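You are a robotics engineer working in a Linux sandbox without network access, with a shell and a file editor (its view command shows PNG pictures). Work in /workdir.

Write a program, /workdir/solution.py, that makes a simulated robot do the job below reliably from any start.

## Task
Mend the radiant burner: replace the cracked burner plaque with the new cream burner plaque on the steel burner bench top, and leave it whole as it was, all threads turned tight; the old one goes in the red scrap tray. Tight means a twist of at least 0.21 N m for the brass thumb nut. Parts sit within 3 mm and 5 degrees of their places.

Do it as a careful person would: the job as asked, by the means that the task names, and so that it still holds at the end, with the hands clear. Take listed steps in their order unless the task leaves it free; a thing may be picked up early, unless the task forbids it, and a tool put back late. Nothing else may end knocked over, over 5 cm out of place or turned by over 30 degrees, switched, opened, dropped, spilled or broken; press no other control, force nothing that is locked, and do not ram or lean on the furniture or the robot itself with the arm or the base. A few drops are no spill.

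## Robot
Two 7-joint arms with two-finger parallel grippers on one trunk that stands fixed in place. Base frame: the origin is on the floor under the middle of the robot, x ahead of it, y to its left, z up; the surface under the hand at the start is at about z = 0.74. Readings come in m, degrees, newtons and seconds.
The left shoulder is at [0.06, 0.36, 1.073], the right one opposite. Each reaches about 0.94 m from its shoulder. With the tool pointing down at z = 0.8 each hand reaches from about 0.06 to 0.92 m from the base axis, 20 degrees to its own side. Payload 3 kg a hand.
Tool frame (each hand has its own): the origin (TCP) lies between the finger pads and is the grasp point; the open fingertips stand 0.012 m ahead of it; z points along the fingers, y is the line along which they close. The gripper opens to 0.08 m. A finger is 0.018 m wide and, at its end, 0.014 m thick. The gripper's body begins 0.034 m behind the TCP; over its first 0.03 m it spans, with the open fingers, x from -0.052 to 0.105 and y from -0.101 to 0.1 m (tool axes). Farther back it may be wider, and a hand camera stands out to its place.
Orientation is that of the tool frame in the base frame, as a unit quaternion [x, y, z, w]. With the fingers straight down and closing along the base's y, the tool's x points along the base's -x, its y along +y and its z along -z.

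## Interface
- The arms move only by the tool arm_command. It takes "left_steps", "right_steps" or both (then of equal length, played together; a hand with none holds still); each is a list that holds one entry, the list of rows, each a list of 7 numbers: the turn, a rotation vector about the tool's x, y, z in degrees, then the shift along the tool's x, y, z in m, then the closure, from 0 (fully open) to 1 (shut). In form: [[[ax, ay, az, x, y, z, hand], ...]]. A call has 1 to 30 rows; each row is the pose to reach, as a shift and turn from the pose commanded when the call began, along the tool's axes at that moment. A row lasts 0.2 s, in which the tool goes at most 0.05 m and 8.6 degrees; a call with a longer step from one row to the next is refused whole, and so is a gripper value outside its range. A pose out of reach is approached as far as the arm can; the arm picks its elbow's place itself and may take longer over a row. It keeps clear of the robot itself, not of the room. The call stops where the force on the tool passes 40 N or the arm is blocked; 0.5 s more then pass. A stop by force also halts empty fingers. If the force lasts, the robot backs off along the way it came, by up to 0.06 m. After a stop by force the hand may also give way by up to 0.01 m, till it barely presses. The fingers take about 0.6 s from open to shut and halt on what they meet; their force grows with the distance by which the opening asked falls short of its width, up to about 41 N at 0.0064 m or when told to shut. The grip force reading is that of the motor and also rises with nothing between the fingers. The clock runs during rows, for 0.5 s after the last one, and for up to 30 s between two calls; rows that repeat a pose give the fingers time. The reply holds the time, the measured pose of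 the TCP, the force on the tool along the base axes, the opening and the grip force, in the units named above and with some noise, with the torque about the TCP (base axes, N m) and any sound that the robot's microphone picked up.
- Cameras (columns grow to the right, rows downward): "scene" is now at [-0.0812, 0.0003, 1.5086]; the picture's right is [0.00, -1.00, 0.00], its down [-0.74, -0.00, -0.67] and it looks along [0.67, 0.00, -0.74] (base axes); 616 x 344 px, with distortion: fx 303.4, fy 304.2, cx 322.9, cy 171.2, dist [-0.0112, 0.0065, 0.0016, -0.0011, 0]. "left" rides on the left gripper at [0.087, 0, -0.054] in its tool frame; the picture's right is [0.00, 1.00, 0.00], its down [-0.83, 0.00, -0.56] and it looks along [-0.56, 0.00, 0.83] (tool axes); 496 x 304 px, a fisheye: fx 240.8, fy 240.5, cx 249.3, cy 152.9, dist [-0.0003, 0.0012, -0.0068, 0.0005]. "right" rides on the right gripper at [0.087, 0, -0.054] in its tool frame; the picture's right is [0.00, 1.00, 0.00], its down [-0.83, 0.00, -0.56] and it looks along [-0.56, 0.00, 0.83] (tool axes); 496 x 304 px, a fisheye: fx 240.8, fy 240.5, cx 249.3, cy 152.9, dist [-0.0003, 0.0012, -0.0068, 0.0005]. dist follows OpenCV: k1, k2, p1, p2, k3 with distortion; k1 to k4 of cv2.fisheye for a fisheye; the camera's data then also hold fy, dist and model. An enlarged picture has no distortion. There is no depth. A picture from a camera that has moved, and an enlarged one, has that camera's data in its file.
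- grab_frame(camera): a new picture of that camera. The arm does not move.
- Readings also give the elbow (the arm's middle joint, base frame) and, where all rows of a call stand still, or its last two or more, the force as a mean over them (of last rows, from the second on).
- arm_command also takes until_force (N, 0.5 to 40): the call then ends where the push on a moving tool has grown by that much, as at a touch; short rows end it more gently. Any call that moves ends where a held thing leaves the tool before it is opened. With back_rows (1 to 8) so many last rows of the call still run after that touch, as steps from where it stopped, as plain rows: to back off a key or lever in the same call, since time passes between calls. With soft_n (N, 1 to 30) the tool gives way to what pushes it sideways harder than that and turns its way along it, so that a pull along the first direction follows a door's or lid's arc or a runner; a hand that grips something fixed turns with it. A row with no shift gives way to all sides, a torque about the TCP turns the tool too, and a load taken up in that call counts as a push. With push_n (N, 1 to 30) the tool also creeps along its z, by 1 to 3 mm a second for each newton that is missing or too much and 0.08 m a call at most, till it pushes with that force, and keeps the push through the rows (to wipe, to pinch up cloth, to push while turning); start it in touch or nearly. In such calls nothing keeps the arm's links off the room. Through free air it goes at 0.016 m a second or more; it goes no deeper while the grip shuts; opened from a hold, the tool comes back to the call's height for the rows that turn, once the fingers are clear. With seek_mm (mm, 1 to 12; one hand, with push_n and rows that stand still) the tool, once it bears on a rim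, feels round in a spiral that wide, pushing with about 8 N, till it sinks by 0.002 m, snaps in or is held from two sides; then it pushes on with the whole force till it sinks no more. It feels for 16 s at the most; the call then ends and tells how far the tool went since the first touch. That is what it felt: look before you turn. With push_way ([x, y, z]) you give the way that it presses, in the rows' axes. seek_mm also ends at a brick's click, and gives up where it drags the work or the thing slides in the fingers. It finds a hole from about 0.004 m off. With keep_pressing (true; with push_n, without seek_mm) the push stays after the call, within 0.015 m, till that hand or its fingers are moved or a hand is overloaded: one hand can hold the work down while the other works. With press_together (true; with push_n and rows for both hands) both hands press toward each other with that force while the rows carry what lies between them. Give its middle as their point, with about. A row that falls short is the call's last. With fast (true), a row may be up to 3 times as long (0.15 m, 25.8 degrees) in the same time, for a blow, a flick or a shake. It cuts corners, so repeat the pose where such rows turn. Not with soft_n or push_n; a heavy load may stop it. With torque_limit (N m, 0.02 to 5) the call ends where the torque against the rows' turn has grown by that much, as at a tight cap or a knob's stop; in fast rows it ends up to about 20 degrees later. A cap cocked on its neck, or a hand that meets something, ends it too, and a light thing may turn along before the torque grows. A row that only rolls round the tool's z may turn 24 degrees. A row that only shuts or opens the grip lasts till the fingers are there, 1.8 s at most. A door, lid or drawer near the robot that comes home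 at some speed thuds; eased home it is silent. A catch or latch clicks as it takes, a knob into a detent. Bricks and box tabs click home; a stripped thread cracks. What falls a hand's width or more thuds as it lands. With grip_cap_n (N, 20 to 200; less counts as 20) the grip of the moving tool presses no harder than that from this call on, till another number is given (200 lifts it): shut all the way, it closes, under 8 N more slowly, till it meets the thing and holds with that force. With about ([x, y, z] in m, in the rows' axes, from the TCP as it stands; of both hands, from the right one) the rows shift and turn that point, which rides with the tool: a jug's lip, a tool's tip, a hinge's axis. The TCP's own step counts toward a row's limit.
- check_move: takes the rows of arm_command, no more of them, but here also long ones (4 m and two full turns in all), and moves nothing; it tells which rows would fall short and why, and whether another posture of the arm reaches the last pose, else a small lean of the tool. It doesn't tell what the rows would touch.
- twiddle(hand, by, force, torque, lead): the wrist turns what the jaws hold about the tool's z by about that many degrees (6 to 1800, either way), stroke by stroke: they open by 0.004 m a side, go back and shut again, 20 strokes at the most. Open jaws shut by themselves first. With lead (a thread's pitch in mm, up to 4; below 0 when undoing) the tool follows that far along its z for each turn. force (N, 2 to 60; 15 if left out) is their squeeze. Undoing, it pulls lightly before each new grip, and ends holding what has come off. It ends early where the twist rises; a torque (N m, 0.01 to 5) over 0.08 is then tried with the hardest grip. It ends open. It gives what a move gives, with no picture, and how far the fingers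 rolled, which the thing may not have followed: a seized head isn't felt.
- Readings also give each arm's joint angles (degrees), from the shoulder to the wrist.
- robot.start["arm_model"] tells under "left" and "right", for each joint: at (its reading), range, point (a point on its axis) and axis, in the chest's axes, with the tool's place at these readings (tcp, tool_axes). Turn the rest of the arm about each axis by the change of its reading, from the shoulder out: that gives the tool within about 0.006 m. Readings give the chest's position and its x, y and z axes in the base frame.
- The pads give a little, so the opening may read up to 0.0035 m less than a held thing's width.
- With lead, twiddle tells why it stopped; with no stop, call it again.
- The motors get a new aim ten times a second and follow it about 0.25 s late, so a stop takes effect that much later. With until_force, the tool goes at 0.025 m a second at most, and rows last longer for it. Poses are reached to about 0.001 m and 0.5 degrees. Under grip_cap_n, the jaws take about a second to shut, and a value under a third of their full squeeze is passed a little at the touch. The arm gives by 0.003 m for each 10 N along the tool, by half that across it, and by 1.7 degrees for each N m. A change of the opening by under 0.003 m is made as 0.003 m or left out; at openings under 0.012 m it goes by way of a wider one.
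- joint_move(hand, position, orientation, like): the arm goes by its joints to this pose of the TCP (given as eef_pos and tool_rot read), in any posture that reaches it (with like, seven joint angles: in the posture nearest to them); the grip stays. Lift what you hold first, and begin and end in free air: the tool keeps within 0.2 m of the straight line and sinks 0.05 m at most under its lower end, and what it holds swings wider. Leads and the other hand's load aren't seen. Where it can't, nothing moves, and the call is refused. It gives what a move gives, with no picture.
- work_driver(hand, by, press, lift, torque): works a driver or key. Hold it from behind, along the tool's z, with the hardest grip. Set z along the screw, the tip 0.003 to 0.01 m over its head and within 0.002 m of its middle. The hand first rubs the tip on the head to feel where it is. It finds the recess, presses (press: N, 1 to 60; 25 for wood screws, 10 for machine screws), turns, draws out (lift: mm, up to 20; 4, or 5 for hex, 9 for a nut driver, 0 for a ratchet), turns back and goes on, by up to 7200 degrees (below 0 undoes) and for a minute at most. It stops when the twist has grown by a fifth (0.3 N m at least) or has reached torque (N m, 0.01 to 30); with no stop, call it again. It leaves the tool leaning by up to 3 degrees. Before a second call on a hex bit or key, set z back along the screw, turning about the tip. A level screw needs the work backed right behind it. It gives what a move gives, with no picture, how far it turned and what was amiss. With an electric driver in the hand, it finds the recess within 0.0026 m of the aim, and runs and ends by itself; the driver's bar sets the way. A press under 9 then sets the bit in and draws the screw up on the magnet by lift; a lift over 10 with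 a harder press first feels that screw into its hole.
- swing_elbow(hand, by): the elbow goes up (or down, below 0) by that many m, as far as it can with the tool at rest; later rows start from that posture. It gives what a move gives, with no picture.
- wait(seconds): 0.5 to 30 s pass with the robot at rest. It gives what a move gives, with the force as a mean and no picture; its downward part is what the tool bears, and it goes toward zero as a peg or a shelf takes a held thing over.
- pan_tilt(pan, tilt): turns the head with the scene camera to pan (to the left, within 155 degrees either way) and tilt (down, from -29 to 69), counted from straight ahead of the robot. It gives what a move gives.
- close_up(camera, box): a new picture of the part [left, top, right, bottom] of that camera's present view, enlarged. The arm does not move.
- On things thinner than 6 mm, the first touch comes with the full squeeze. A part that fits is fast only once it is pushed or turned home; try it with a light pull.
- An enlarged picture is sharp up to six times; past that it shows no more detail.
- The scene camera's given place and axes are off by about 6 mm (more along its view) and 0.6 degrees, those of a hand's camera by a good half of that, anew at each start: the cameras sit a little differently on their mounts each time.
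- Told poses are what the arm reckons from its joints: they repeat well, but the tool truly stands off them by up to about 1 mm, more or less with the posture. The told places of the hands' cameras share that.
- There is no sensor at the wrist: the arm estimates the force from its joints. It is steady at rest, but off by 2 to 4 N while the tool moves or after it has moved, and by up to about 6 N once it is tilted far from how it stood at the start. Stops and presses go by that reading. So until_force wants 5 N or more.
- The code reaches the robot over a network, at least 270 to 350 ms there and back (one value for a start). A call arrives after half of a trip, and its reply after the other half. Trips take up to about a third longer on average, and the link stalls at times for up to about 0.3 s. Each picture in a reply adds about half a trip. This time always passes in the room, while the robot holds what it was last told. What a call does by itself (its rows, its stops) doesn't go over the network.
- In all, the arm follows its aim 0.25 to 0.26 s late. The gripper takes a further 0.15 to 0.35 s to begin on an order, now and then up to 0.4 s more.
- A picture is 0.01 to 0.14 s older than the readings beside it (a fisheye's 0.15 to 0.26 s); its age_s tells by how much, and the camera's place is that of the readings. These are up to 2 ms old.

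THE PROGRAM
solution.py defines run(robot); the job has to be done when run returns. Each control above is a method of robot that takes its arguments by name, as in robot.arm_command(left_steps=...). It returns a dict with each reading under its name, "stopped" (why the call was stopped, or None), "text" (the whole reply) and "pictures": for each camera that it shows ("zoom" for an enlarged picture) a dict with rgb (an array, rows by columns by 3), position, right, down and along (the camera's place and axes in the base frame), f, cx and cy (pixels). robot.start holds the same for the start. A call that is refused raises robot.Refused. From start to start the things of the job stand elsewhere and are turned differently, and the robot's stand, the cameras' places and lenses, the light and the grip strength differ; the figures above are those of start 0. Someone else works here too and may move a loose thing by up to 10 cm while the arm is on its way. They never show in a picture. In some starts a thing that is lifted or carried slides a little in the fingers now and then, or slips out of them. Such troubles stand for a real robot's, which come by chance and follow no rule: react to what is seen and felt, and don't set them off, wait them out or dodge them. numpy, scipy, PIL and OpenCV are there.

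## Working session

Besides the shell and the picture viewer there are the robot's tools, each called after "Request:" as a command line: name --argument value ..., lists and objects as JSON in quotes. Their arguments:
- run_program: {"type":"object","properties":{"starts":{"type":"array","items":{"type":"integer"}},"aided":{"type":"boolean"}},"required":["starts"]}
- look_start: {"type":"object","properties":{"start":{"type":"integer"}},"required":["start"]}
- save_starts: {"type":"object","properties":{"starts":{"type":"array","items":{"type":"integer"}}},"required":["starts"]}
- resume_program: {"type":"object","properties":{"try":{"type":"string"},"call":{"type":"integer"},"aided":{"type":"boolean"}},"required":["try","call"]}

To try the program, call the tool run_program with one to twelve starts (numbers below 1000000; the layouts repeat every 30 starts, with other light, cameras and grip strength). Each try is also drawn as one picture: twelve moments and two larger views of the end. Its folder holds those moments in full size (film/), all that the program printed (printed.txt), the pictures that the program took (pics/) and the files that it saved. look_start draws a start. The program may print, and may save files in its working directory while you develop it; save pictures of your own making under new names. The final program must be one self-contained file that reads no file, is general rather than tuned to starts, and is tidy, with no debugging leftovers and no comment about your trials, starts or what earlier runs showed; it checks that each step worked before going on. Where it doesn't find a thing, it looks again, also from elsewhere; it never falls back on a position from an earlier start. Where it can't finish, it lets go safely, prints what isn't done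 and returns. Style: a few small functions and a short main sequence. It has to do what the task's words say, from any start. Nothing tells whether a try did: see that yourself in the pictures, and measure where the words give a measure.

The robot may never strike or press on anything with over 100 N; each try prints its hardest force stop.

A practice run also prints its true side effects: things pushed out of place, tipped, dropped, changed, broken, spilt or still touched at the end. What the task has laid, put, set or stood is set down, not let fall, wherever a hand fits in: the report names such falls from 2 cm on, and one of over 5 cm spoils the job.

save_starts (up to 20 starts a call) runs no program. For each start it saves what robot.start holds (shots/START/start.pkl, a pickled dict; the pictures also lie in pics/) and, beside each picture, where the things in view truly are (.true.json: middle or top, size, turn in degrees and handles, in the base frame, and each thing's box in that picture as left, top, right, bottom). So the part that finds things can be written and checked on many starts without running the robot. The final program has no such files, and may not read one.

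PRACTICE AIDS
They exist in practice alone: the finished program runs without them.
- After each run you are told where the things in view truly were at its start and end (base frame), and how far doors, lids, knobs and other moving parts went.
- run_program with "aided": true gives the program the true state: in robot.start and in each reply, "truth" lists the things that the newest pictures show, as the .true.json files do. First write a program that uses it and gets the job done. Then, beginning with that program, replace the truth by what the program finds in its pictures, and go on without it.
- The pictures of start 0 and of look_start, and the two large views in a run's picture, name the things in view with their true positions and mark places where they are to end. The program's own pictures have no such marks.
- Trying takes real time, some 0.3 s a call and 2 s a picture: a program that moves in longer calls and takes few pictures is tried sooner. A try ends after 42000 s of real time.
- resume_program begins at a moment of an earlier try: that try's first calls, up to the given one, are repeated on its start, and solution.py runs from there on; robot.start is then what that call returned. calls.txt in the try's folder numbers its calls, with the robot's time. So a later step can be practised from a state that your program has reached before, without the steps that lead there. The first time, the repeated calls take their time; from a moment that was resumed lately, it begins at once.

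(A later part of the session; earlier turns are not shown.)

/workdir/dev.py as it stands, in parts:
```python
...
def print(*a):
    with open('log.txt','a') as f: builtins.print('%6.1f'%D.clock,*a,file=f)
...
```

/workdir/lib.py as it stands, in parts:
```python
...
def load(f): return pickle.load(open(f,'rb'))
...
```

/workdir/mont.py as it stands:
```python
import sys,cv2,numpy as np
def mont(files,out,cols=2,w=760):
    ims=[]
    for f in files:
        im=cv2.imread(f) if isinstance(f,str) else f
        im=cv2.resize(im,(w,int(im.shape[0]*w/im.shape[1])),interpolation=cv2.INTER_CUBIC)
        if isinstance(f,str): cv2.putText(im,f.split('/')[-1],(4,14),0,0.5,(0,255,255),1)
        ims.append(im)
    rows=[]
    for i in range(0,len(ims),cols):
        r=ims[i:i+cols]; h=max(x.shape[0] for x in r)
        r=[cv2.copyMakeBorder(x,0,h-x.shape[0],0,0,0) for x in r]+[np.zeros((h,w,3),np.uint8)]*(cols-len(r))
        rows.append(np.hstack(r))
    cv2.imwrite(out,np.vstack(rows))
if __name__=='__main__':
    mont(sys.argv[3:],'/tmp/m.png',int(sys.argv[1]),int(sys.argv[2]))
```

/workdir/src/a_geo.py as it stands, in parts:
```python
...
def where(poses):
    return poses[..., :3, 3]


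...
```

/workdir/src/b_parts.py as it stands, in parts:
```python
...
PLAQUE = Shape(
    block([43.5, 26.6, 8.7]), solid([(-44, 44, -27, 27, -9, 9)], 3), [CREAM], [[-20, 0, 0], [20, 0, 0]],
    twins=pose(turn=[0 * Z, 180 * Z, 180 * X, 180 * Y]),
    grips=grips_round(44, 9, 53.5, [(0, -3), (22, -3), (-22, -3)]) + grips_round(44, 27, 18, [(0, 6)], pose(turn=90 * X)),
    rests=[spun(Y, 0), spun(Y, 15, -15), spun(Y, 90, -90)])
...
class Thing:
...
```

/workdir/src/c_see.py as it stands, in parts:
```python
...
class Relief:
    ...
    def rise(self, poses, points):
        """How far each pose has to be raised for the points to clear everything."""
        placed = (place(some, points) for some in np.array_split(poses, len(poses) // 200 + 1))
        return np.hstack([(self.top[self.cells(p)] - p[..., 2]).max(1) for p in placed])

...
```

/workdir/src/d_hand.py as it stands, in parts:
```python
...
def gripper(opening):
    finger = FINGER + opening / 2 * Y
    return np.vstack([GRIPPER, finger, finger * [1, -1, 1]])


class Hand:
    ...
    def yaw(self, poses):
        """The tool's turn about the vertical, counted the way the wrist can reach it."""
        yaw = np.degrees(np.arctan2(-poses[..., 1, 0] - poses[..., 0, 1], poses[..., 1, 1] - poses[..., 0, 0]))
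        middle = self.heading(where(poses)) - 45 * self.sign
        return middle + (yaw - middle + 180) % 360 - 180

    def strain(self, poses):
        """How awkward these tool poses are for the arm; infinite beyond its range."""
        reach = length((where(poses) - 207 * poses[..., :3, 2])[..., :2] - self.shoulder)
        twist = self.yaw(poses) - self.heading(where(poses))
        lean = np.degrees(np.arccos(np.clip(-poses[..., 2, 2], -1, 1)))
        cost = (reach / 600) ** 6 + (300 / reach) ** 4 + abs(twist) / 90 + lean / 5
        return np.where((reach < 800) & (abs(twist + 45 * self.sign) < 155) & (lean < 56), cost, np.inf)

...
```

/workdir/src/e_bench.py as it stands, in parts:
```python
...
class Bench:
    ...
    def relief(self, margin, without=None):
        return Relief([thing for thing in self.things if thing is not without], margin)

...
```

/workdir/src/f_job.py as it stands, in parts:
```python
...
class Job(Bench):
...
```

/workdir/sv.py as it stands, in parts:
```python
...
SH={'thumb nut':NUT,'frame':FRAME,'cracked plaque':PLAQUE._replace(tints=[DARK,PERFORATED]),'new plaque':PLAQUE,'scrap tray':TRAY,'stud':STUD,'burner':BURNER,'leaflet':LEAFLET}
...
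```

```bash
cd /workdir && cat src/e_bench.py
```

```text
Plan = namedtuple('Plan', 'cost hand grip take goal')


class Bench:
    """The hands, the things they know of, and how to find and move them."""

    def __init__(self, robot):
        self.robot, self.things, self.loose, self.burner, self.mishaps = robot, [], [], None, 0
        self.hands = [Hand(robot, 'right', -1), Hand(robot, 'left', 1)]

    def relief(self, margin, without=None):
        return Relief([thing for thing in self.things if thing is not without], margin)

    def nearest_hand(self, point):
        return min(self.hands, key=lambda hand: length(point[:2] - hand.shoulder))

    def cross(self, hand, target, opening):
        """Up, across at the least height that clears everything, and down."""
        relief, points = self.relief(16, hand.held), gripper(OPEN)
        if hand.held:
            points = np.vstack([points, place(inv(hand.grip.tool), hand.held.edges[:, :3])])
        routes = {bow: hand.sweep(hand.at, target, 25, bow) for bow in (0, 80, 160)}
        for route in routes.values():
            route[:, 2, 3] = route[:, 2, 3].max()
            route[:, 2, 3] += max(0, relief.rise(route, points).max() + 18)
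        route = routes[min(routes, key=lambda bow: routes[bow][0, 2, 3] + bow / 4)]
        clear = route[0, 2, 3] < hand.at[2, 3] + 3 or hand.follow(hand.sweep(hand.at, route[0], 25))
        hand.opening = opening
        clear = clear and hand.follow(route)
        if not clear or route[0, 2, 3] > target[2, 3] + 3 and not hand.follow(hand.sweep(hand.at, target, 25)):
            raise Mishap(f'something is in the way of the {hand.side} arm')

    def make_room(self, working=None):
        """Sends home every empty hand but the working one, and that too if its arm is cramped."""
        for hand in self.hands:
            if not hand.held and (hand is not working or hand.cramped()):
                if length(where(hand.at) - where(hand.home)) > 10:
                    self.cross(hand, hand.home, OPEN)
                if abs(hand.joints[2]) > 10:
                    hand.straighten()

    def travel(self, hand, target, opening):
        self.make_room(hand)
        self.cross(hand, target, opening)

    def let_go(self):
        """Lowers whatever the jaws hold till it rests, and draws the hands back from it."""
        for hand in self.hands:
            if hand.opening == SHUT and hand.width > 2:
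                hand.held = None
                hand.feel(raised(hand.at, BENCH + 12 - hand.at[2, 3]))
                hand.jaws(min(hand.width + 10, OPEN))
            if hand.at[2, 3] < BENCH + 120:
                hand.feel(hand.at @ BACK, force=15)

    # ------------------------------------------------------------ finding

    def overview(self, pan=0):
        self.make_room()
        self.robot.pan_tilt(pan=pan, tilt=49)
        height, width = self.robot.start['pictures']['scene']['rgb'].shape[:2]
        picture = self.robot.close_up(camera='scene', box=[(width - height) // 2, 0, (width + height) // 2, height])['pictures']['zoom']
        return View(picture, bench_colour(picture))

    def look(self, hand, point, radius, twist, aside=0):
        """A picture of what lies round a point, with the wrist at that twist and the hand that far aside."""
        away = max(140, 1.7 * radius)
        tool = pose(point + aside, (hand.heading(point) + twist) * Z) @ DOWN
        tool = tool @ pose(away * np.array([0.47, 0, -0.88]) - where(hand.camera))
        out = tool[:2, 3] - hand.shoulder
        tool[:2, 3] = hand.shoulder + out * np.clip(length(out), 300, 760) / length(out)
        self.travel(hand, raised(tool, max(0, self.relief(16).rise(tool[None], gripper(OPEN))[0] + 18)), OPEN)
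        return hand.view(point, radius)

    def inspect(self, thing, guess, slack, hand=None):
        """Measures a thing from two sides. Tells whether it is about where it was guessed to be."""
        hand, twist = hand or self.nearest_hand(where(guess)), RANDOM.uniform(-25, 25)
        views = [self.look(hand, where(guess), thing.radius + slack + 5, twist + side) for side in (-45, 45)]
        at, support = measure(thing, views, guess, slack)
        if support > thing.shape.sure:
            thing.at = at
        return support > thing.shape.sure

    def guesses(self, thing):
        """Poses that a lost thing may have, from ever farther round its last place."""
        last, relief = thing.at, self.relief(0, thing)
        middle = np.r_[where(last)[:2], BENCH + 20]

        def seeds(centre, spread, tumble, count=300000):
            spin = yaw_of(last) + 180 * RANDOM.uniform(-1, 1, count) ** 3
            tips = tumble * RANDOM.uniform(-180, 180, (count, 3)) * RANDOM.permuted(np.tile([1, 0.1], (count, 1)), axis=1)[:, [0, 1, 0]] * [1, 1, 0]
            poses = scatter(pose(centre), [spread, spread, 0, 0, 0, 0], count) @ spun(Z, *spin) @ pose(turn=tips)
            poses = relief.lay(poses, RANDOM.permutation(thing.edges)[:80, :3])
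            return poses[poses[:, 2, 3] < BENCH + 120]

        def near(centre, twists):
            views = [self.look(self.nearest_hand(centre), centre, 160, twist) for twist in twists]
            for view in views:
                view.blank(other for other in self.things if other is not thing and other.shape is thing.shape)
            fits = [search(thing, views, seeds(centre, 150, tumble), thing.play(2, 2, 2), 3) for tumble in (0, 1)]
            return sorted(fits, key=lambda fit: -fit[1])

        yield from near(middle, (-45, 45))
        yield from near(middle, (-105, 105))
        view = self.overview()
        view.blank(other for other in self.things if other is not thing)
        for tumble in (0, 1):
            at, support = search(thing, [view], seeds(middle, 400, tumble), thing.play(3, 0, 2), 3)
            if support:
                yield from near(where(at), (-45, 45))
        for step in place(spun(Z, *range(0, 360, 60)), 200 * X[None])[:, 0]:
            yield from near(middle + step, (-45, 45))

    def find(self, thing):
        guesses = (guess for guess, support in self.guesses(thing) if support > 0.4 * thing.shape.sure)
        return self.inspect(thing, thing.at, 15) or any(self.inspect(thing, guess, 8) for guess in guesses)

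    def locate(self, thing):
        if not (self.find(thing) or self.find(thing)):
            raise Unfinished(f'the {thing.name} is nowhere to be seen')

    def calibrate(self, hand, nut):
        """Works out how a hand's camera sits on its mount, from views all round a seated nut."""
        height, sights = nut.at[2, 3], []

        def misses(x):
            mount, errors = pose(3 * x[:3], 0.3 * x[3:6]), [x[:6]]
            for told, seen in sights:
                p = place(inv(told @ mount), np.array([[*x[6:], height]]))[0]
                errors += [(p * length(seen) / length(p) - seen) / 0.2, [(length(p) - length(seen)) / 1.5]]
            return np.concatenate(errors)

        for k, twist in enumerate(np.linspace(-105, 105, 9)):
            view = self.look(hand, where(nut.at), 45 if len(sights) < 2 else 25, twist, place(spun(Z, 140 * k)[0], np.array([[35, 0, k % 2 * 30]]))[0])
            at, support = search(nut, [view], scatter(nut.at, nut.play(28, 6, 0), 20000), nut.play(1.5, 1.5, 0))
            if support > nut.shape.sure:
                sights.append((view.told, where(inv(view.camera) @ at)))
                fit = least_squares(misses, np.r_[np.zeros(6), where(at)[:2]], loss='soft_l1', f_scale=2)
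                hand.mount, nut.at = pose(3 * fit.x[:3], 0.3 * fit.x[3:6]), pose([*fit.x[6:], height])
        return len(sights) >= 6 and np.median(abs(fit.fun)) < 2

    # ------------------------------------------------------------ carrying

    def plan(self, thing, goals, near):
        """The easiest way to take a thing to any of the goal poses, or None. After mishaps it tries other ways."""
        relief, plans = self.relief(2, thing), []

        def easiest(hand, grip, poses, cost):
            cost = cost + hand.strain(poses @ grip.tool) + RANDOM.uniform(0, 0.1 + 2 * max(self.mishaps - 1, 0), len(poses))
            order = [k for k in np.argsort(cost)[:100] if cost[k] < np.inf]
            rise = relief.rise(poses[order] @ grip.tool, gripper(grip.width + 10)) if order else []
            return next(((cost[k], poses[k]) for k, needed in zip(order, rise) if needed < 0.5), (np.inf, None))

        for hand in self.hands:
            for grip in thing.shape.grips:
                taking, take = easiest(hand, grip, thing.at @ thing.shape.twins, grip.cost)
                if take is not None:
                    turning = abs(hand.yaw(goals @ grip.tool) - hand.yaw(take @ grip.tool)) / 60
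                    putting, goal = easiest(hand, grip, goals, turning + length(where(goals) - near) / 40)
                    plans += [] if goal is None else [Plan(taking + putting, hand, grip, take, goal)]
        for plan in sorted(plans, key=lambda plan: plan.cost)[:20]:
            self.make_room(plan.hand)
            take, put = plan.take @ plan.grip.tool, plan.goal @ plan.grip.tool
            if plan.hand.reaches(raised(take, 50), take, raised(take, 50), raised(put, 50), put):
                return plan
        return None

    def plan_rest(self, thing, near):
        """A way to set a thing down on free bench near a point, as nearly upright as can be."""
        for other in self.loose:
            if other is not thing and other.on_bench():
                self.find(other)
        x, y = np.mgrid[-400:401:20, -320:-60:20].reshape(2, -1)
        spots = self.burner.at @ pose(np.c_[x, y, 0 * x])
        spots, relief = spots[where(spots)[:, 0] > NEAREST], self.relief(32, thing)
        for rank, rests in enumerate(thing.shape.rests):
            lying = (spun(Z, *range(0, 360, 15))[:, None] @ rests).reshape(-1, 4, 4)
            lying = raised(lying, -place(lying, thing.edges[:, :3])[..., 2].min(1))
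            goals = (spots[:, None] @ lying).reshape(-1, 4, 4)
            goals = goals[relief.rise(goals, thing.edges[::2, :3]) < 0.5]
            plan = self.plan(thing, RANDOM.permutation(goals)[:60] if rank else goals, near)
            if plan:
                return plan
        self.drag(thing)
        raise Mishap(f'there was no way to take hold of the {thing.name}')

    def drag(self, thing):
        """Presses the shut fingertips on a thing that is hemmed in, and slides it towards the open."""
        relief, crowd = self.relief(2, thing), self.relief(70, thing)
        core = thing.shape.body @ thing.at[:3, :3].T * [0.6, 0.6, 1] + where(thing.at)
        tools = (spun(Z, *range(0, 360, 15))[:, None] @ spun(Y, 0, 20, -20, 40, -40) @ DOWN).reshape(-1, 4, 4)
        tools = Relief([thing], 0).lay(pose(where(thing.at)) @ tools @ pose(-12 * Z), gripper(SHUT))
        slides = pose(np.linspace(0, 1, 15)[:, None] * place(spun(Z, *range(0, 360, 20)), 35 * X[None]))
        costs = [crowd.top[crowd.cells(place(slide[-1], core))].mean() + RANDOM.uniform(0, 5) for slide in slides]
        for slide in slides[np.argsort(costs)]:
            if abs(relief.rise(slide, core)).max() > 8:
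                continue
            free = tools[np.maximum(relief.rise(tools, gripper(SHUT)), relief.rise(slide[-1] @ tools, gripper(SHUT))) < 0]
            strain, hand, tool = min(((hand.strain(tool), hand, tool) for hand in self.hands for tool in free),
                                     key=lambda option: option[0], default=(np.inf, None, None))
            if strain < np.inf:
                self.travel(hand, raised(tool, 20), SHUT)
                hand.feel(raised(tool, -10), 2)
                hand.send(inv(hand.at) @ slide @ hand.at, push_n=8, push_way=(-hand.at[2, :3]).tolist())
                thing.at = slide[-1] @ thing.at
                hand.go(raised(hand.at, 25), 10)
                return

    def pick_up(self, hand, thing, grip):
        self.travel(hand, thing.at @ grip.tool @ BACK, grip.width + 10)
        view = hand.view(where(thing.at), min(thing.radius + 15, 90))
        play = thing.play(1, 0.1, 0.1)
        at, support = search(thing, [view], scatter(thing.at, thing.play(3, 0, 0), 500), play)
        if support < 0.6 * thing.shape.sure:
            raise Mishap(f'the {thing.name} is no longer where it was')
        at, _ = better([(at, support), refine(thing.edges, [view], thing.at, play)])
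        at = min(at @ thing.shape.twins, key=lambda twin: length(turn_of(inv(thing.at) @ twin)))
        hand.go(at @ grip.tool @ BACK)
        if hand.feel(at @ grip.tool, force=8) > 3:
            raise Mishap(f'the fingers do not get round the {thing.name}')
        hand.jaws(SHUT)
        if abs(hand.width - grip.width) > 3.5:
            raise Mishap(f'the fingers have not got the {thing.name}')
        offset = where(inv(at @ grip.tool) @ hand.at) * [1, 0, 1]
        hand.held, hand.grip = thing, grip._replace(tool=grip.tool @ pose(offset))
        if hand.feel(raised(hand.at, 22), 5, 18) > 5:
            raise Mishap(f'the {thing.name} does not come free')

    def check_hold(self, hand):
        """Measures how the held thing sits in the fingers, where it may have slid."""
        thing = hand.held
        view = hand.view(where(thing.at) + 0.3 * min(thing.radius, 100) * hand.at[:3, 0], min(thing.radius + 15, 75))
        at, support = search(thing, [view], scatter(raised(thing.at, -7), thing.play(0.5, 9, 0.5), 1000), thing.play(0.3, 2, 0.5))
        if support > 0.6 * thing.shape.sure:
            at = min(at @ thing.shape.twins, key=lambda twin: length(turn_of(inv(thing.at) @ twin)))
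            hand.grip = hand.grip._replace(tool=inv(at) @ hand.at)

    def put_down(self, hand, goal):
        """Lowers the held thing into a pose by feel. Tells whether it got there."""
        thing = hand.held
        entry = self.relief(2, thing).rise(goal[None], thing.edges[:, :3])[0] + 5
        self.travel(hand, raised(goal @ hand.grip.tool, 42), SHUT)
        for attempt in range(4 if entry > 7 else 1):
            self.check_hold(hand)
            target = scatter(goal, thing.play(0.8 * (attempt > 0), 0, 0), 1)[0] @ hand.grip.tool
            hand.go(raised(target, hand.at[2, 3] - target[2, 3]))
            if hand.feel(raised(target, entry)) < 1.5:
                hand.settle(raised(target, entry))
                if hand.feel(raised(target, -4), 1.3) > 6.5 and entry > 7:
                    hand.send(spun(Z, 0, 0, 0), push_n=6, seek_mm=3, push_way=(-hand.at[2, :3]).tolist())
                    hand.feel(raised(hand.at, target[2, 3] - 4 - hand.at[2, 3]), 2)
            if thing.at[2, 3] < goal[2, 3] + 2.5:
                return True
            hand.feel(raised(hand.at, target[2, 3] + 42 - hand.at[2, 3]), force=18)
        return False

    def carry(self, thing, plan):
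        """Takes a thing to its goal, or back to where it lay if it will not go in."""
        hand, thing.at = plan.hand, plan.take
        self.pick_up(hand, thing, plan.grip)
        if not (self.put_down(hand, plan.goal) or self.put_down(hand, plan.take)):
            raise Mishap(f'the {thing.name} cannot be set down')
        hand.jaws(plan.grip.width + 10)
        hand.go(hand.at @ BACK, 10)
```

```bash
cd /workdir && cat src/f_job.py; cat dev.py; cat stress.py; cat sm.py; cat ed.py
```

```text
# ---------------------------------------------------------------- the job
# Each step looks first. It returns True if it finds its work done, and else works towards it.

class Job(Bench):
    pans = cycle([0, 15, -15])

    def seat(self, along, height):
        """The pose of a place on the line between the studs."""
        a, b = (where(stud.at) for stud in self.studs)
        x, y, _ = b + (a - b) * (along - STUDS[1]) / (STUDS[0] - STUDS[1])
        return pose([x, y, BENCH + height], np.degrees(np.arctan2(a[1] - b[1], a[0] - b[0])) * Z)

    def spot(self, view, name, shape, at, spread):
        thing = Thing(name, shape)
        thing.at, support = search(thing, [view], scatter(at, spread, 600000), thing.play(3, 0, 0), 3)
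        if support < 0.35 * shape.sure:
            raise Mishap(f'the {name} does not show')
        view.blank([thing])
        self.things.append(thing)
        return thing

    def survey(self):
        self.things = []
        view = self.overview(next(self.pans))
        middle, facing = np.array([600, 0, BENCH]), -90 * Z
        self.burner = burner = self.spot(view, 'burner', BURNER, pose(middle, facing), [350, 480, 0, 0, 0, 60])
        self.studs = [Thing('stud', STUD, burner.at @ pose([x, 0, STUD_TIP])) for x in STUDS]
        self.nuts = [Thing('thumb nut', NUT, self.seat(x, NUT_TIGHT)) for x in STUDS]
        self.frame = Thing('frame', FRAME, self.seat(0, FRAME_SEAT))
        plaques = [Thing('plaque', PLAQUE, self.seat(x, PLAQUE_SEAT)) for x in POCKETS]
        cracked = np.argmin(view.tint(CREAM[0], np.array([where(plaque.at) + 9 * Z for plaque in plaques])))
        self.pocket = POCKETS[cracked]
        self.old = plaques[cracked] = Thing('cracked plaque', PLAQUE._replace(tints=[DARK, PERFORATED]), plaques[cracked].at)
        self.things += [*self.studs, *self.nuts, self.frame, *plaques]
        view.blank(self.things)
        self.spot(view, 'leaflet', LEAFLET, burner.at @ pose(150 * Y), [100, 250, 0, 0, 0, 25])
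        self.tray = self.spot(view, 'scrap tray', TRAY, pose(middle), [350, 480, 0, 0, 0, 90])
        self.new = self.spot(view, 'new plaque', PLAQUE, pose(middle + 9 * Z), [350, 480, 0, 0, 0, 90])
        self.loose = [self.tray, self.new, self.frame, *self.nuts]
        return True

    def take_bearings(self):
        """Calibrates the hands' cameras, and corrects the survey by where they see the nuts."""
        for hand in self.hands:
            if not self.calibrate(hand, min(self.nuts, key=lambda nut: length(where(nut.at)[:2] - hand.shoulder))):
                return False
        if not all(self.inspect(nut, nut.at, 25) for nut in self.nuts):
            return False
        for stud, nut in zip(self.studs, self.nuts):
            stud.at = pose(where(nut.at) + (STUD_TIP - NUT_TIGHT) * Z)
        correction = self.seat(0, 0) @ inv(self.burner.at)
        for thing in self.things:
            if thing not in self.studs + self.nuts:
                thing.at = correction @ thing.at
        return True

    def straddle(self, nut, yaw):
        """Puts the open fingers of the nearer hand round a nut that is on its stud."""
        hand = self.nearest_hand(where(nut.at))
        target = pose(where(nut.at) + 3 * Z, (hand.heading(where(nut.at)) + yaw) * Z) @ DOWN
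        self.travel(hand, target @ BACK, 40)
        hand.go(target @ BACK)
        if hand.feel(target, force=8) > 3:
            raise Mishap('the fingers do not get round the thumb nut')
        hand.settle(target)
        return hand

    def stroke(self, hand, by, **options):
        """Grips the nut, turns it, lets go and swings back. Tells whether the turn went all the way."""
        start = hand.yaw(hand.at)
        hand.jaws(SHUT)
        if abs(hand.width - 27) > 3.5:
            raise Mishap('the fingers have not got the thumb nut')
        free = hand.screw(by, **options)
        hand.jaws(38)
        hand.screw(hand.yaw(hand.at) - start)
        return free

    def leave(self, hand, nut):
        nut.at = pose([*where(nut.at)[:2], hand.at[2, 3] - 3])
        hand.go(hand.at @ BACK, 10)

    def unscrew(self, nut):
        self.locate(nut)
        if length(where(nut.at)[:2] - where(self.studs[self.nuts.index(nut)].at)[:2]) > 5:
            return True
        hand = self.straddle(nut, -STROKE / 2)
        for _ in range(2 + max(0, round((BENCH + NUT_LOOSE - nut.at[2, 3]) / PITCH * 360 / STROKE))):
            self.stroke(hand, -STROKE)
        hand.jaws(SHUT)
        start = hand.at
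        free = hand.feel(raised(start, 6), 1.5, 8) < 1.5
        hand.feel(start)
        hand.jaws(38)
        self.leave(hand, nut)
        return free

    def park(self, thing, near):
        self.locate(thing)
        if thing.tilt() < 5 and thing.at[2, 3] + thing.edges[:, 2].min() < BENCH + 3:
            return True
        self.carry(thing, self.plan_rest(thing, place(self.burner.at, np.array([near]))[0]))
        return False

    def scrap(self, thing):
        self.locate(self.tray)
        self.locate(thing)
        miss = where(thing.at) - where(self.seat(self.pocket, PLAQUE_SEAT))
        if abs(miss).max() < 6:  # In its pocket too little of it shows to tell its height.
            thing.at = raised(levelled(thing.at), -miss[2])
        inside = (abs(where(inv(self.tray.at) @ thing.at)) < [55, 40, 36]).all()
        if inside and thing.tilt() < 10:
            return True
        goals = (pose([*where(self.tray.at)[:2], BENCH + 13]) @ pose(turn=turn_of(self.tray.at) * Z) @ spun(Z, 90, 80, 100, 0, 15, -15))
        goals = (goals[:, None] @ thing.shape.twins).reshape(-1, 4, 4)
        plan = self.plan(thing, goals, where(self.tray.at))
        if inside and not plan:
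            return True
        self.carry(thing, plan or self.plan_rest(thing, where(self.tray.at)))
        return False

    def fit(self, thing, along, height, sink=0):
        self.locate(thing)
        seat = self.seat(along, height)
        miss = where(thing.at) - where(seat)
        if length(miss[:2]) < 3 and -2 - sink < miss[2] < 2 and thing.tilt() < 4:
            return True
        plan = self.plan(thing, seat @ thing.shape.twins, where(seat))
        if plan:
            for stud in self.studs:
                if length(where(stud.at) - where(seat)) < 200:
                    guess = pose([*where(stud.at)[:2], BENCH + STUD_TIP])
                    if not self.inspect(stud, guess, 4, plan.hand):
                        self.inspect(stud, guess, 12, plan.hand)
            plan = plan._replace(goal=self.seat(along, height) @ inv(seat) @ plan.goal)
        self.carry(thing, plan or self.plan_rest(thing, where(seat)))
        return False

    def run_down(self, nut, along):
        """Screws a nut on nearly to the frame. Tightened alone, it would tip the frame up at the other end."""
        if not self.fit(nut, along, NUT_LOOSE, NUT_LOOSE - NUT_TIGHT):
            return False
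        gap = min(nut.at[2, 3] - BENCH, NUT_LOOSE) - NUT_TIGHT
        if gap < 2:
            return True
        hand = self.straddle(nut, STROKE / 2)
        for _ in range(int((gap - 0.3) / PITCH * 360 / STROKE)):
            self.stroke(hand, STROKE, torque_limit=TWIST)
        self.leave(hand, nut)
        return False

    def tighten(self, nut):
        self.locate(nut)
        hand, stops = self.straddle(nut, 40), 0
        for _ in range(20):
            stops = 0 if self.stroke(hand, 80, torque_limit=TWIST) else stops + 1
            if stops == 4:
                break
        self.leave(hand, nut)
        return stops == 4 and self.inspect(nut, nut.at, 5) and nut.at[2, 3] < BENCH + NUT_TIGHT + 2

    def persist(self, step):
        self.mishaps = 0
        for _ in range(20):
            try:
                if step():
                    return
            except (Mishap, self.robot.Refused) as mishap:
                print(f'Trying again: {mishap}.')
                self.mishaps += 1
                self.let_go()
        raise Unfinished('it failed again and again')


def run(robot):
    job = Job(robot)
    steps = [
        ('find the things', job.survey),
        ('measure the burner', job.take_bearings),
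        ('undo the first nut', lambda: job.unscrew(job.nuts[0])),
        ('set the first nut aside', lambda: job.park(job.nuts[0], [250, -110, 0])),
        ('undo the second nut', lambda: job.unscrew(job.nuts[1])),
        ('set the second nut aside', lambda: job.park(job.nuts[1], [-270, -110, 0])),
        ('lift the frame off', lambda: job.park(job.frame, [-job.pocket / 2, -150, 0])),
        ('put the cracked plaque in the tray', lambda: job.scrap(job.old)),
        ('fit the new plaque', lambda: job.fit(job.new, job.pocket, PLAQUE_SEAT)),
        ('put the frame back', lambda: job.fit(job.frame, 0, FRAME_SEAT)),
        ('screw the first nut on', lambda: job.run_down(job.nuts[0], STUDS[0])),
        ('screw the second nut on', lambda: job.run_down(job.nuts[1], STUDS[1])),
        ('tighten the first nut', lambda: job.tighten(job.nuts[0])),
        ('tighten the second nut', lambda: job.tighten(job.nuts[1]))]
    try:
        while steps:
            job.persist(steps[0][1])
            steps.pop(0)
        print('The burner is mended.')
    except Unfinished as why:
        print(f'Stopped because {why}. Not done: ' + '; '.join(name for name, _ in steps) + '.')
    job.persist(lambda: job.make_room() or True)


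# ======== development wrapper
import builtins, pickle, time, traceback, os
class D: n=0; q={}; reply=None; truth={}; robot=None; clock=0; save=True; t0=time.time()
def print(*a):
    with open('log.txt','a') as f: builtins.print('%6.1f'%D.clock,*a,file=f)
def r1(x,k=1): return str(np.round(np.array(x,float),k).tolist()).replace(' ','')
def yaw_of(at): return np.degrees(np.arctan2(at[1,0],at[0,0]))
def short(t):
    import re
    t=re.sub(r' \((left|right) hand\)','',t)
    for a,b in (('the force on the tool changed by as much as','TOUCH'),('stopped in row','stop r'),('the ',''),('tool ','')): t=t.replace(a,b)
    return t[:t.index('TOUCH')+5] if 'TOUCH' in t and '/' not in t else t[:200]
class Spy:
    def __init__(s,robot): s.r=robot; s.start=robot.start; s.Refused=robot.Refused
    def __getattr__(s,k):
        def f(**kw):
            try: r=getattr(s.r,k)(**kw)
            except s.Refused as e: print('REFUSED',k,e); raise
            D.clock=r.get('clock',D.clock); D.reply=r
            if r.get('truth'): D.truth=r['truth']
            o={a:b for a,b in kw.items() if 'steps' not in a}
            extra=[l for l in r['text'].split('\n') if not l.startswith(('chest','head','left_','right_','clock','left joints','right joints','stops so'))]
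            if k=='arm_command':
                side='left' if 'left_steps' in kw else 'right'
                with open('moves.txt','a') as g: builtins.print('%6.1f'%D.clock,side[0],len(kw[side+'_steps'][0]),o,r1(1000*np.array(r[side+'_eef_pos'])),r[side+'_tool_rot'],r[side+'_width'],r[side+'_contact_force'],r[side+'_wrist_torque'],r1(r[side+'_joint angles'],0),extra,file=g)
                if extra: print('   |',side[0],' '.join('%s=%s'%(a[:5],b) for a,b in o.items() if a!='push_way'),r1(1000*np.array(r[side+'_eef_pos'])),'F',r1(r[side+'_contact_force'],0),'Tz',r[side+'_wrist_torque'][2],short(' / '.join(extra)))
            if k=='joint_move': print('   JM',kw['hand'][0],r1(D.q.get(kw['hand'],0),0),'->',r1(r[kw['hand']+'_joint angles'],0),short(' / '.join(extra)))
            D.q={h:r[h+'_joint angles'] for h in ('left','right')} if 'left_joint angles' in r else D.q
            if k=='check_move' and 'every row is in reach' not in r['text']: print('   check:',r['text'][:200].replace('\n',' '))
            return r
        return f
_View=View.__init__
def vinit(s,picture,grey,mount=np.eye(4)):
    _View(s,picture,grey,mount); s.raw=(picture,grey,mount)
View.__init__=vinit
_search=search
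KEY={'thumb nut':'nut','frame':'frame','cracked plaque':'cracked','new plaque':'cream','scrap tray':'tray','burner':'frame','stud':'body'}
def true_of(thing,at):
    out=[]
    for t in D.truth or []:
        if KEY.get(thing.name,'??') in t['name']:
            c=1000*np.array(t.get('centre',t.get('top')),float); R=pose(turn=t['yaw']*Z)[:3,:3]
            if thing.name=='stud': out+=[(c+R@[36+x,0,38.5],t) for x in (162,-162)]
            else: out.append((c-at[:3,:3]@{'thumb nut':[0,0,-3],'frame':[0,0,15.5],'scrap tray':[0,0,4],'burner':[0,0,73.5]}.get(thing.name,[0,0,0]),t))
    return min(out,key=lambda o:length(o[0]-where(at))) if out else (None,None)
def search(thing,views,seeds,play,blur=2):
    import sys; t0=time.time(); at,s=_search(thing,views,seeds,play,blur); who=sys._getframe(1).f_code.co_name
    if who=='<genexpr>' or who=='best': return at,s
    return report(thing,views,at,s,who,t0)
_measure=measure
def measure(thing,views,guess,slack):
    t0=time.time(); at,s=_measure(thing,views,guess,slack); return report(thing,views,at,s,'inspect',t0)
def report(thing,views,at,s,who,t0):
    D.n+=1
    msg='none'
    if at is not None:
        c,t=true_of(thing,at)
        msg='%s yaw %.1f tilt %.1f'%(r1(where(at)),yaw_of(at),np.degrees(np.arccos(np.clip(at[2,2],-1,1))))
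        if t: msg+=' | err %s yaw %s tilt %s'%(r1(where(at)-c),t['yaw'],t.get('tilt'))
    print('  S%03d'%D.n,who,thing.name,'%.2f'%s,msg,'%.0fs'%(time.time()-t0))
    if D.save: pickle.dump(dict(name=thing.name,who=who,views=[v.raw for v in views],at=at,s=s,was=thing.at,truth=D.truth,things=[(t.name,t.at) for t in D.job.things]),open('s%03d.pkl'%D.n,'wb'))
    return at,s
def wrap(cls,name,after):
    f=getattr(cls,name)
    def g(s,*a,**k):
        r=f(s,*a,**k); after(s,r,*a,**k); return r
    setattr(cls,name,g)
wrap(Bench,'__init__',lambda s,r,*a:setattr(D,'job',s))
wrap(Bench,'calibrate',lambda s,r,h,n:print('CAL',h.side,r,r1(where(h.mount),2),r1(turn_of(h.mount),2)))
wrap(Bench,'plan',lambda s,p,t,*a:print('PLAN',t.name,p and ('%.1f %s take %s yaw %.0f lean %.0f put %s yaw %.0f lean %.0f'%(p.cost,p.hand.side,*[v for q in (p.take@p.grip.tool,p.goal@p.grip.tool) for v in (r1(where(q),0),p.hand.yaw(q),np.degrees(np.arccos(np.clip(-q[2,2],-1,1))))]))))
wrap(Bench,'drag',lambda s,r,t:print('DRAG',t.name,r1(where(t.at))))
wrap(Bench,'pick_up',lambda s,r,h,t,g:print('PICKED',t.name,'w %.1f'%h.width))
wrap(Bench,'put_down',lambda s,r,h,goal:print('PUT',r,r1(where(h.held.at)-where(goal))))
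for _n in ('unscrew','park','scrap','fit','run_down','tighten'): wrap(Job,_n,lambda s,r,t,*a,_n=_n:print('STEP',_n,t.name,r,'real %.0f'%(time.time()-D.t0)))
_run=run
def run(robot):
    try: _run(Spy(robot))
    except Exception: print(traceback.format_exc())
    builtins.print(''.join(l for l in open('log.txt') if any(k in l for k in ('Trying','Stopped','mended','Error')))[-45:])


# ======== practice only: lets things fall on purpose, to exercise the recovery
class S: count=None; n=0; rng=None; most=5; p=0.8; per={}
_send=Hand.send
def send(s,moves,**o):
    if s.held and S.count is not None and not o and length(where(moves[-1]))>8:
        if S.count<len(moves):
            k=S.count; S.count=None; S.n+=1; S.per[s.held]=S.per.get(s.held,0)+1
            m=moves[:k+4]; m=np.vstack([m,m[-1:],m[-1:]]); rows=s.rows(m)
            for r in rows[s.side+'_steps'][0][k:]: r[6]=1-(s.grip.width+8)/OPEN
            s.read(s.robot.arm_command(**rows)); print('INJECT',s.held.name,r1(where(s.at),0)); s.robot.wait(seconds=0.5)
            return _send(s,spun(Z,0,0,0,0,0,0))
        S.count-=len(moves)
    return _send(s,moves,**o)
Hand.send=send
def arm(s,r,h,t,g):
    if S.rng is None: S.rng=np.random.default_rng(int(abs(h.at[:3,3].sum())*1000))
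    S.count=int(S.rng.integers(0,12)) if S.n<S.most and S.per.get(t,0)<1+(t.name=='thumb nut' and S.n>1) and S.rng.random()<S.p*(0.6 if t.name=='thumb nut' else 1) else None
wrap(Bench,'pick_up',arm)
import sys,glob,re,collections
for d in sorted(glob.glob('/workdir/runs/%s_*'%sys.argv[1]),key=lambda d:int(d.split('start')[1])):
    try: L=open(d+'/log.txt').read().split('\n')
    except: continue
    ev=[]
    for l in L:
        t=l[:7].strip().split('.')[0]
        if 'Trying' in l: ev.append(t+':'+l.split('again: ')[1].replace('the ','').replace('slipped out of fingers.','SLIP')[:46])
        elif 'PUT False' in l: ev.append(t+':putfail')
        elif 'Error' in l or 'Stopped' in l or 'mended' in l: ev.append(t+':'+l[7:110])
        elif 'DRAG' in l: ev.append('drag')
        elif 'limit at' in l: ev.append(t+':FORCE')
        elif 'seek_' in l: ev.append('seek')
    out=[]
    for e in ev:
        k=e.split(':',1)[-1]
        if out and out[-1][1]==k: out[-1][2]+=1
        else: out.append([e,k,1])
    print(d.split('start')[1],'|',' ; '.join(e+('*%d'%n if n>1 else '') for e,k,n in out)[:int(sys.argv[2]) if len(sys.argv)>2 else 500])
def sub(p,*pairs):
    s=open(p).read()
    for a,b in pairs:
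        assert s.count(a)==1,(p,a,s.count(a))
        s=s.replace(a,b)
    open(p,'w').write(s)
def between(p,a,b,new):
    s=open(p).read(); i=s.index(a); j=s.index(b,i) if b else len(s); open(p,'w').write(s[:i]+new+s[j:])
```

```bash
cd /workdir && ls runs | tail -15; grep -n -A32 "INJECT frame" runs/026_start105/log.txt | cut -c1-170 | head -60; cat lib.py; cat sv.py; cat exp2.py
```

```text
025_start95
025_start96
025_start97
025_start98
025_start99
026_start100
026_start101
026_start102
026_start103
026_start104
026_start105
026_start106
026_start107
026_start108
026_start94
79: 857.4 INJECT frame [634.0,64.0,861.0]
80- 861.2 Trying again: the frame slipped out of the fingers.
81- 871.6   S048 inspect frame 0.03 [632.8,68.6,841.6] yaw -90.1 tilt 0.0 | err [49.8,31.6,102.1] yaw -86.0 tilt 132 1s
82- 882.7   S049 near frame 0.12 [581.9,44.0,736.3] yaw -85.5 tilt 8.2 | err [1.1,7.3,-3.4] yaw -86.0 tilt 132 3s
83- 882.7   S050 near frame 0.13 [572.6,35.0,766.5] yaw -85.5 tilt 131.1 | err [1.2,-1.1,1.4] yaw -86.0 tilt 132 5s
84- 901.6   S051 inspect frame 0.43 [572.0,37.2,766.3] yaw -85.5 tilt 130.9 | err [0.7,1.1,1.1] yaw -86.0 tilt 132 1s
85- 909.6    JM l [-5.0,-20.0,-16.0,150.0,-6.0,49.0,-16.0] -> [-20.0,-19.0,-0.0,151.0,-0.0,48.0,-20.0] 
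86- 921.0   S052 inspect scrap tray 0.67 [809.7,-297.7,738.7] yaw -70.2 tilt 0.0 | err [1.7,-0.7,-1.3] yaw -70.0 tilt None 2s
87- 931.9   S053 inspect new plaque 0.51 [546.1,-274.8,748.8] yaw 0.8 tilt 0.0 | err [0.1,-0.8,-0.2] yaw 1.0 tilt 0 1s
88- 940.9   S054 inspect thumb nut 0.62 [607.6,-199.3,752.0] yaw 3.8 tilt 0.0 | err [1.6,-0.3,-0.0] yaw -103.0 tilt 0 4s
89- 952.7    JM r [-42.0,-21.0,22.0,150.0,10.0,49.0,-28.0] -> [-20.0,-19.0,0.0,150.0,0.0,49.0,-20.0] 
90- 963.8   S055 inspect thumb nut 0.59 [606.2,300.2,751.6] yaw 5.2 tilt 0.0 | err [1.2,0.2,-0.4] yaw -94.0 tilt 0 4s
91- 963.8 PLAN frame None
92- 963.8 PLAN frame None
93- 963.8 PLAN frame None
94- 975.8    | l until=7 [572.8,36.6,795.9] F [0.0,-1.0,1.0] Tz 0.18 stop r 14: TOUCH
95- 981.5 DRAG frame [539.1,49.1,766.3]
96- 981.5 Trying again: there was no way to take hold of the frame.
97- 994.6   S056 inspect frame 0.38 [564.5,37.8,767.8] yaw -85.1 tilt 130.6 | err [0.2,0.0,2.8] yaw -86.0 tilt 132 1s
98-1005.3    JM l [-0.0,-20.0,-20.0,150.0,-10.0,49.0,-13.0] -> [-20.0,-19.0,-0.0,150.0,0.0,49.0,-20.0] 
99-1016.6   S057 inspect scrap tray 0.62 [810.0,-297.2,738.5] yaw -70.2 tilt 0.0 | err [2.0,-0.2,-1.5] yaw -70.0 tilt None 1s
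100-1027.8   S058 inspect new plaque 0.51 [546.1,-275.0,748.8] yaw 0.7 tilt 0.0 | err [0.1,-1.0,-0.2] yaw 1.0 tilt 0 1s
101-1038.8   S059 inspect thumb nut 0.58 [607.6,-199.4,751.7] yaw 58.3 tilt 0.0 | err [1.6,-0.4,-0.3] yaw -103.0 tilt 0 2s
102-1050.0    JM r [-34.0,-20.0,14.0,151.0,7.0,49.0,-25.0] -> [-22.0,-19.0,1.0,151.0,1.0,49.0,-21.0] 
103-1061.0   S060 inspect thumb nut 0.59 [606.1,300.1,751.4] yaw 54.7 tilt 0.0 | err [1.1,0.1,-0.6] yaw -94.0 tilt 0 5s
104-1061.0 PLAN frame None
105-1061.0 PLAN frame None
106-1061.0 PLAN frame None
107-1073.2    | l until=7 [565.0,38.0,794.9] F [0.0,-2.0,-0.0] Tz -0.05 stop r 15: TOUCH
108-1078.8 DRAG frame [531.6,49.8,767.8]
109-1078.8 Trying again: there was no way to take hold of the frame.
110-1091.8   S061 inspect frame 0.44 [555.5,41.2,767.2] yaw -86.3 tilt 131.2 | err [1.1,-0.0,2.0] yaw -87.0 tilt 132 1s
111-1101.0    JM l [4.0,-21.0,-24.0,150.0,-11.0,50.0,-12.0] -> [-20.0,-19.0,0.0,150.0,-0.0,49.0,-20.0] 
import glob,pickle,time
exec(''.join(open(f).read() for f in sorted(glob.glob('/workdir/src/[a-z]_*.py'))))
from mont import mont
def load(f): return pickle.load(open(f,'rb'))
def draw(pic,view,pairs,tag='',k=2):
    im=cv2.resize(pic['rgb'][...,::-1].copy(),None,fx=k,fy=k,interpolation=cv2.INTER_CUBIC)
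    for edges,at in pairs:
        if at is None: continue
        px,n,seen=view.project(edges,at); w=view.match(edges,at,0.4)[3]
        for p,q,ww in zip(px[seen],n[seen],w):
            a=(p+0.5+0.5j)*k-0.5-0.5j; t=1j*q*2
            cv2.line(im,(int((a-t).real*16),int((a-t).imag*16)),(int((a+t).real*16),int((a+t).imag*16)),(0,255,0) if ww>0.5 else (255,0,255),1,cv2.LINE_AA,4)
    cv2.putText(im,tag,(6,28),0,0.8,(0,255,255),2)
    return im
def truth(d,key,near=None):
    ts=[t for t in d['truth'] if key in t['name']]
    c=lambda t:1000*np.array(t.get('centre',t.get('top')))
    t=ts[0] if near is None else min(ts,key=lambda t:length(c(t)[:2]-near[:2]))
    return c(t),t['yaw'],t.get('tilt',0)
def yaw_of(at): return np.degrees(np.arctan2(at[1,0],at[0,0]))
from lib import *
import sys
SH={'thumb nut':NUT,'frame':FRAME,'cracked plaque':PLAQUE._replace(tints=[DARK,PERFORATED]),'new plaque':PLAQUE,'scrap tray':TRAY,'stud':STUD,'burner':BURNER,'leaflet':LEAFLET}
def views(d): return [View(*v) for v in d['views']]
if __name__=='__main__':
    ims=[]
    for a in sys.argv[3:]:
        raw=a.endswith('r'); a=a.rstrip('r'); run,s,n=a.split(':'); d=load('runs/%s_start%s/s%03d.pkl'%(run,s,int(n))); t=Thing(d['name'],SH[d['name']])
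        for v,r in zip(views(d),d['views']): ims.append(draw(r[0],v,[] if raw else [(t.edges,d['at'])],'%s %.2f'%(a,d['s'])))
    w=int(sys.argv[2]); c=int(sys.argv[1])
    ims=[cv2.resize(im,(w,int(w*im.shape[0]/im.shape[1])),interpolation=cv2.INTER_AREA) for im in ims]
    h=max(im.shape[0] for im in ims); ims=[np.pad(im,((0,h-im.shape[0]),(0,0),(0,0))) for im in ims]; ims+=[ims[0]*0]*(-len(ims)%c)
    cv2.imwrite('/tmp/m.png',np.vstack([np.hstack(ims[k:k+c]) for k in range(0,len(ims),c)]))


# ======== practice only: tries the drag on the new plaque and on a parked nut
def _run(robot):
    job=Job(robot); job.persist(job.survey); job.persist(job.take_bearings)
    for k in range(2):
        job.locate(job.new); job.drag(job.new)
    job.locate(job.new)
    job.persist(lambda: job.unscrew(job.nuts[1])); job.persist(lambda: job.park(job.nuts[1], [-270, -110, 0]))
    for k in range(2):
        job.drag(job.nuts[1]); job.locate(job.nuts[1])
    job.make_room()
```

```bash
cd /workdir && cat > t20.py <<'E'
from sv import *
import sys
class FakeRobot:
    class Refused(Exception): pass
    def __init__(s): s.start=pickle.load(open(glob.glob('shots/*/start.pkl')[0],'rb'))
    def check_move(s,**k): return {'text':'every row is in reach'}
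def job_of(f):
    d=load(f); job=Job(FakeRobot()); job.things=[]
    for n,at in d['things']:
        job.things.append(Thing(n,SH.get(n,PLAQUE),at))
    g=lambda n:[t for t in job.things if t.name==n]
    job.burner=g('burner')[0]; job.frame=g('frame')[0]; job.nuts=g('thumb nut'); job.studs=g('stud'); job.old=g('cracked plaque')[0]; job.new=g('new plaque')[0]; job.tray=g('scrap tray')[0]
    job.make_room=lambda *a:None; job.find=lambda t:True; job.loose=[]
    return job,d
if __name__=='__main__':
    job,d=job_of('runs/026_start105/s055.pkl'); t=job.frame
    print(np.round(t.at,2), where(job.burner.at))
    rel=job.relief(2,t)
    for hand in job.hands:
        for grip in t.shape.grips:
            p=t.at@t.shape.twins@grip.tool
            print(hand.side,np.round(hand.strain(p),1),np.round(rel.rise(p,gripper(grip.width+10)),1),np.round(p[:,:3,2],2).tolist(),np.round(hand.yaw(p)))
E
python t20.py; python sv.py 2 700 026:105:51
```

```text
[[ 8.0000e-02 -6.5000e-01  7.5000e-01  5.7203e+02]
 [-1.0000e+00 -5.0000e-02  6.0000e-02  3.7160e+01]
 [ 0.0000e+00 -7.6000e-01 -6.5000e-01  7.6626e+02]
 [ 0.0000e+00  0.0000e+00  0.0000e+00  1.0000e+00]] [726.27248137  40.08148095 740.        ]
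right [inf inf] [260.9 260.9] [[-0.75, -0.06, 0.65], [-0.75, -0.06, 0.65]] [-86.  94.]
right [13.7  inf] [ 43.7 258.4] [[-0.65, -0.05, -0.76], [0.65, 0.05, 0.76]] [ 94. -85.]
right [inf inf] [ 43.7 258.4] [[-0.65, -0.05, -0.76], [0.65, 0.05, 0.76]] [-86.  95.]
left [inf inf] [260.9 260.9] [[-0.75, -0.06, 0.65], [-0.75, -0.06, 0.65]] [-86.  94.]
left [inf inf] [ 43.7 258.4] [[-0.65, -0.05, -0.76], [0.65, 0.05, 0.76]] [ 94. -85.]
left [12.2  inf] [ 43.7 258.4] [[-0.65, -0.05, -0.76], [0.65, 0.05, 0.76]] [-86.  95.]
```

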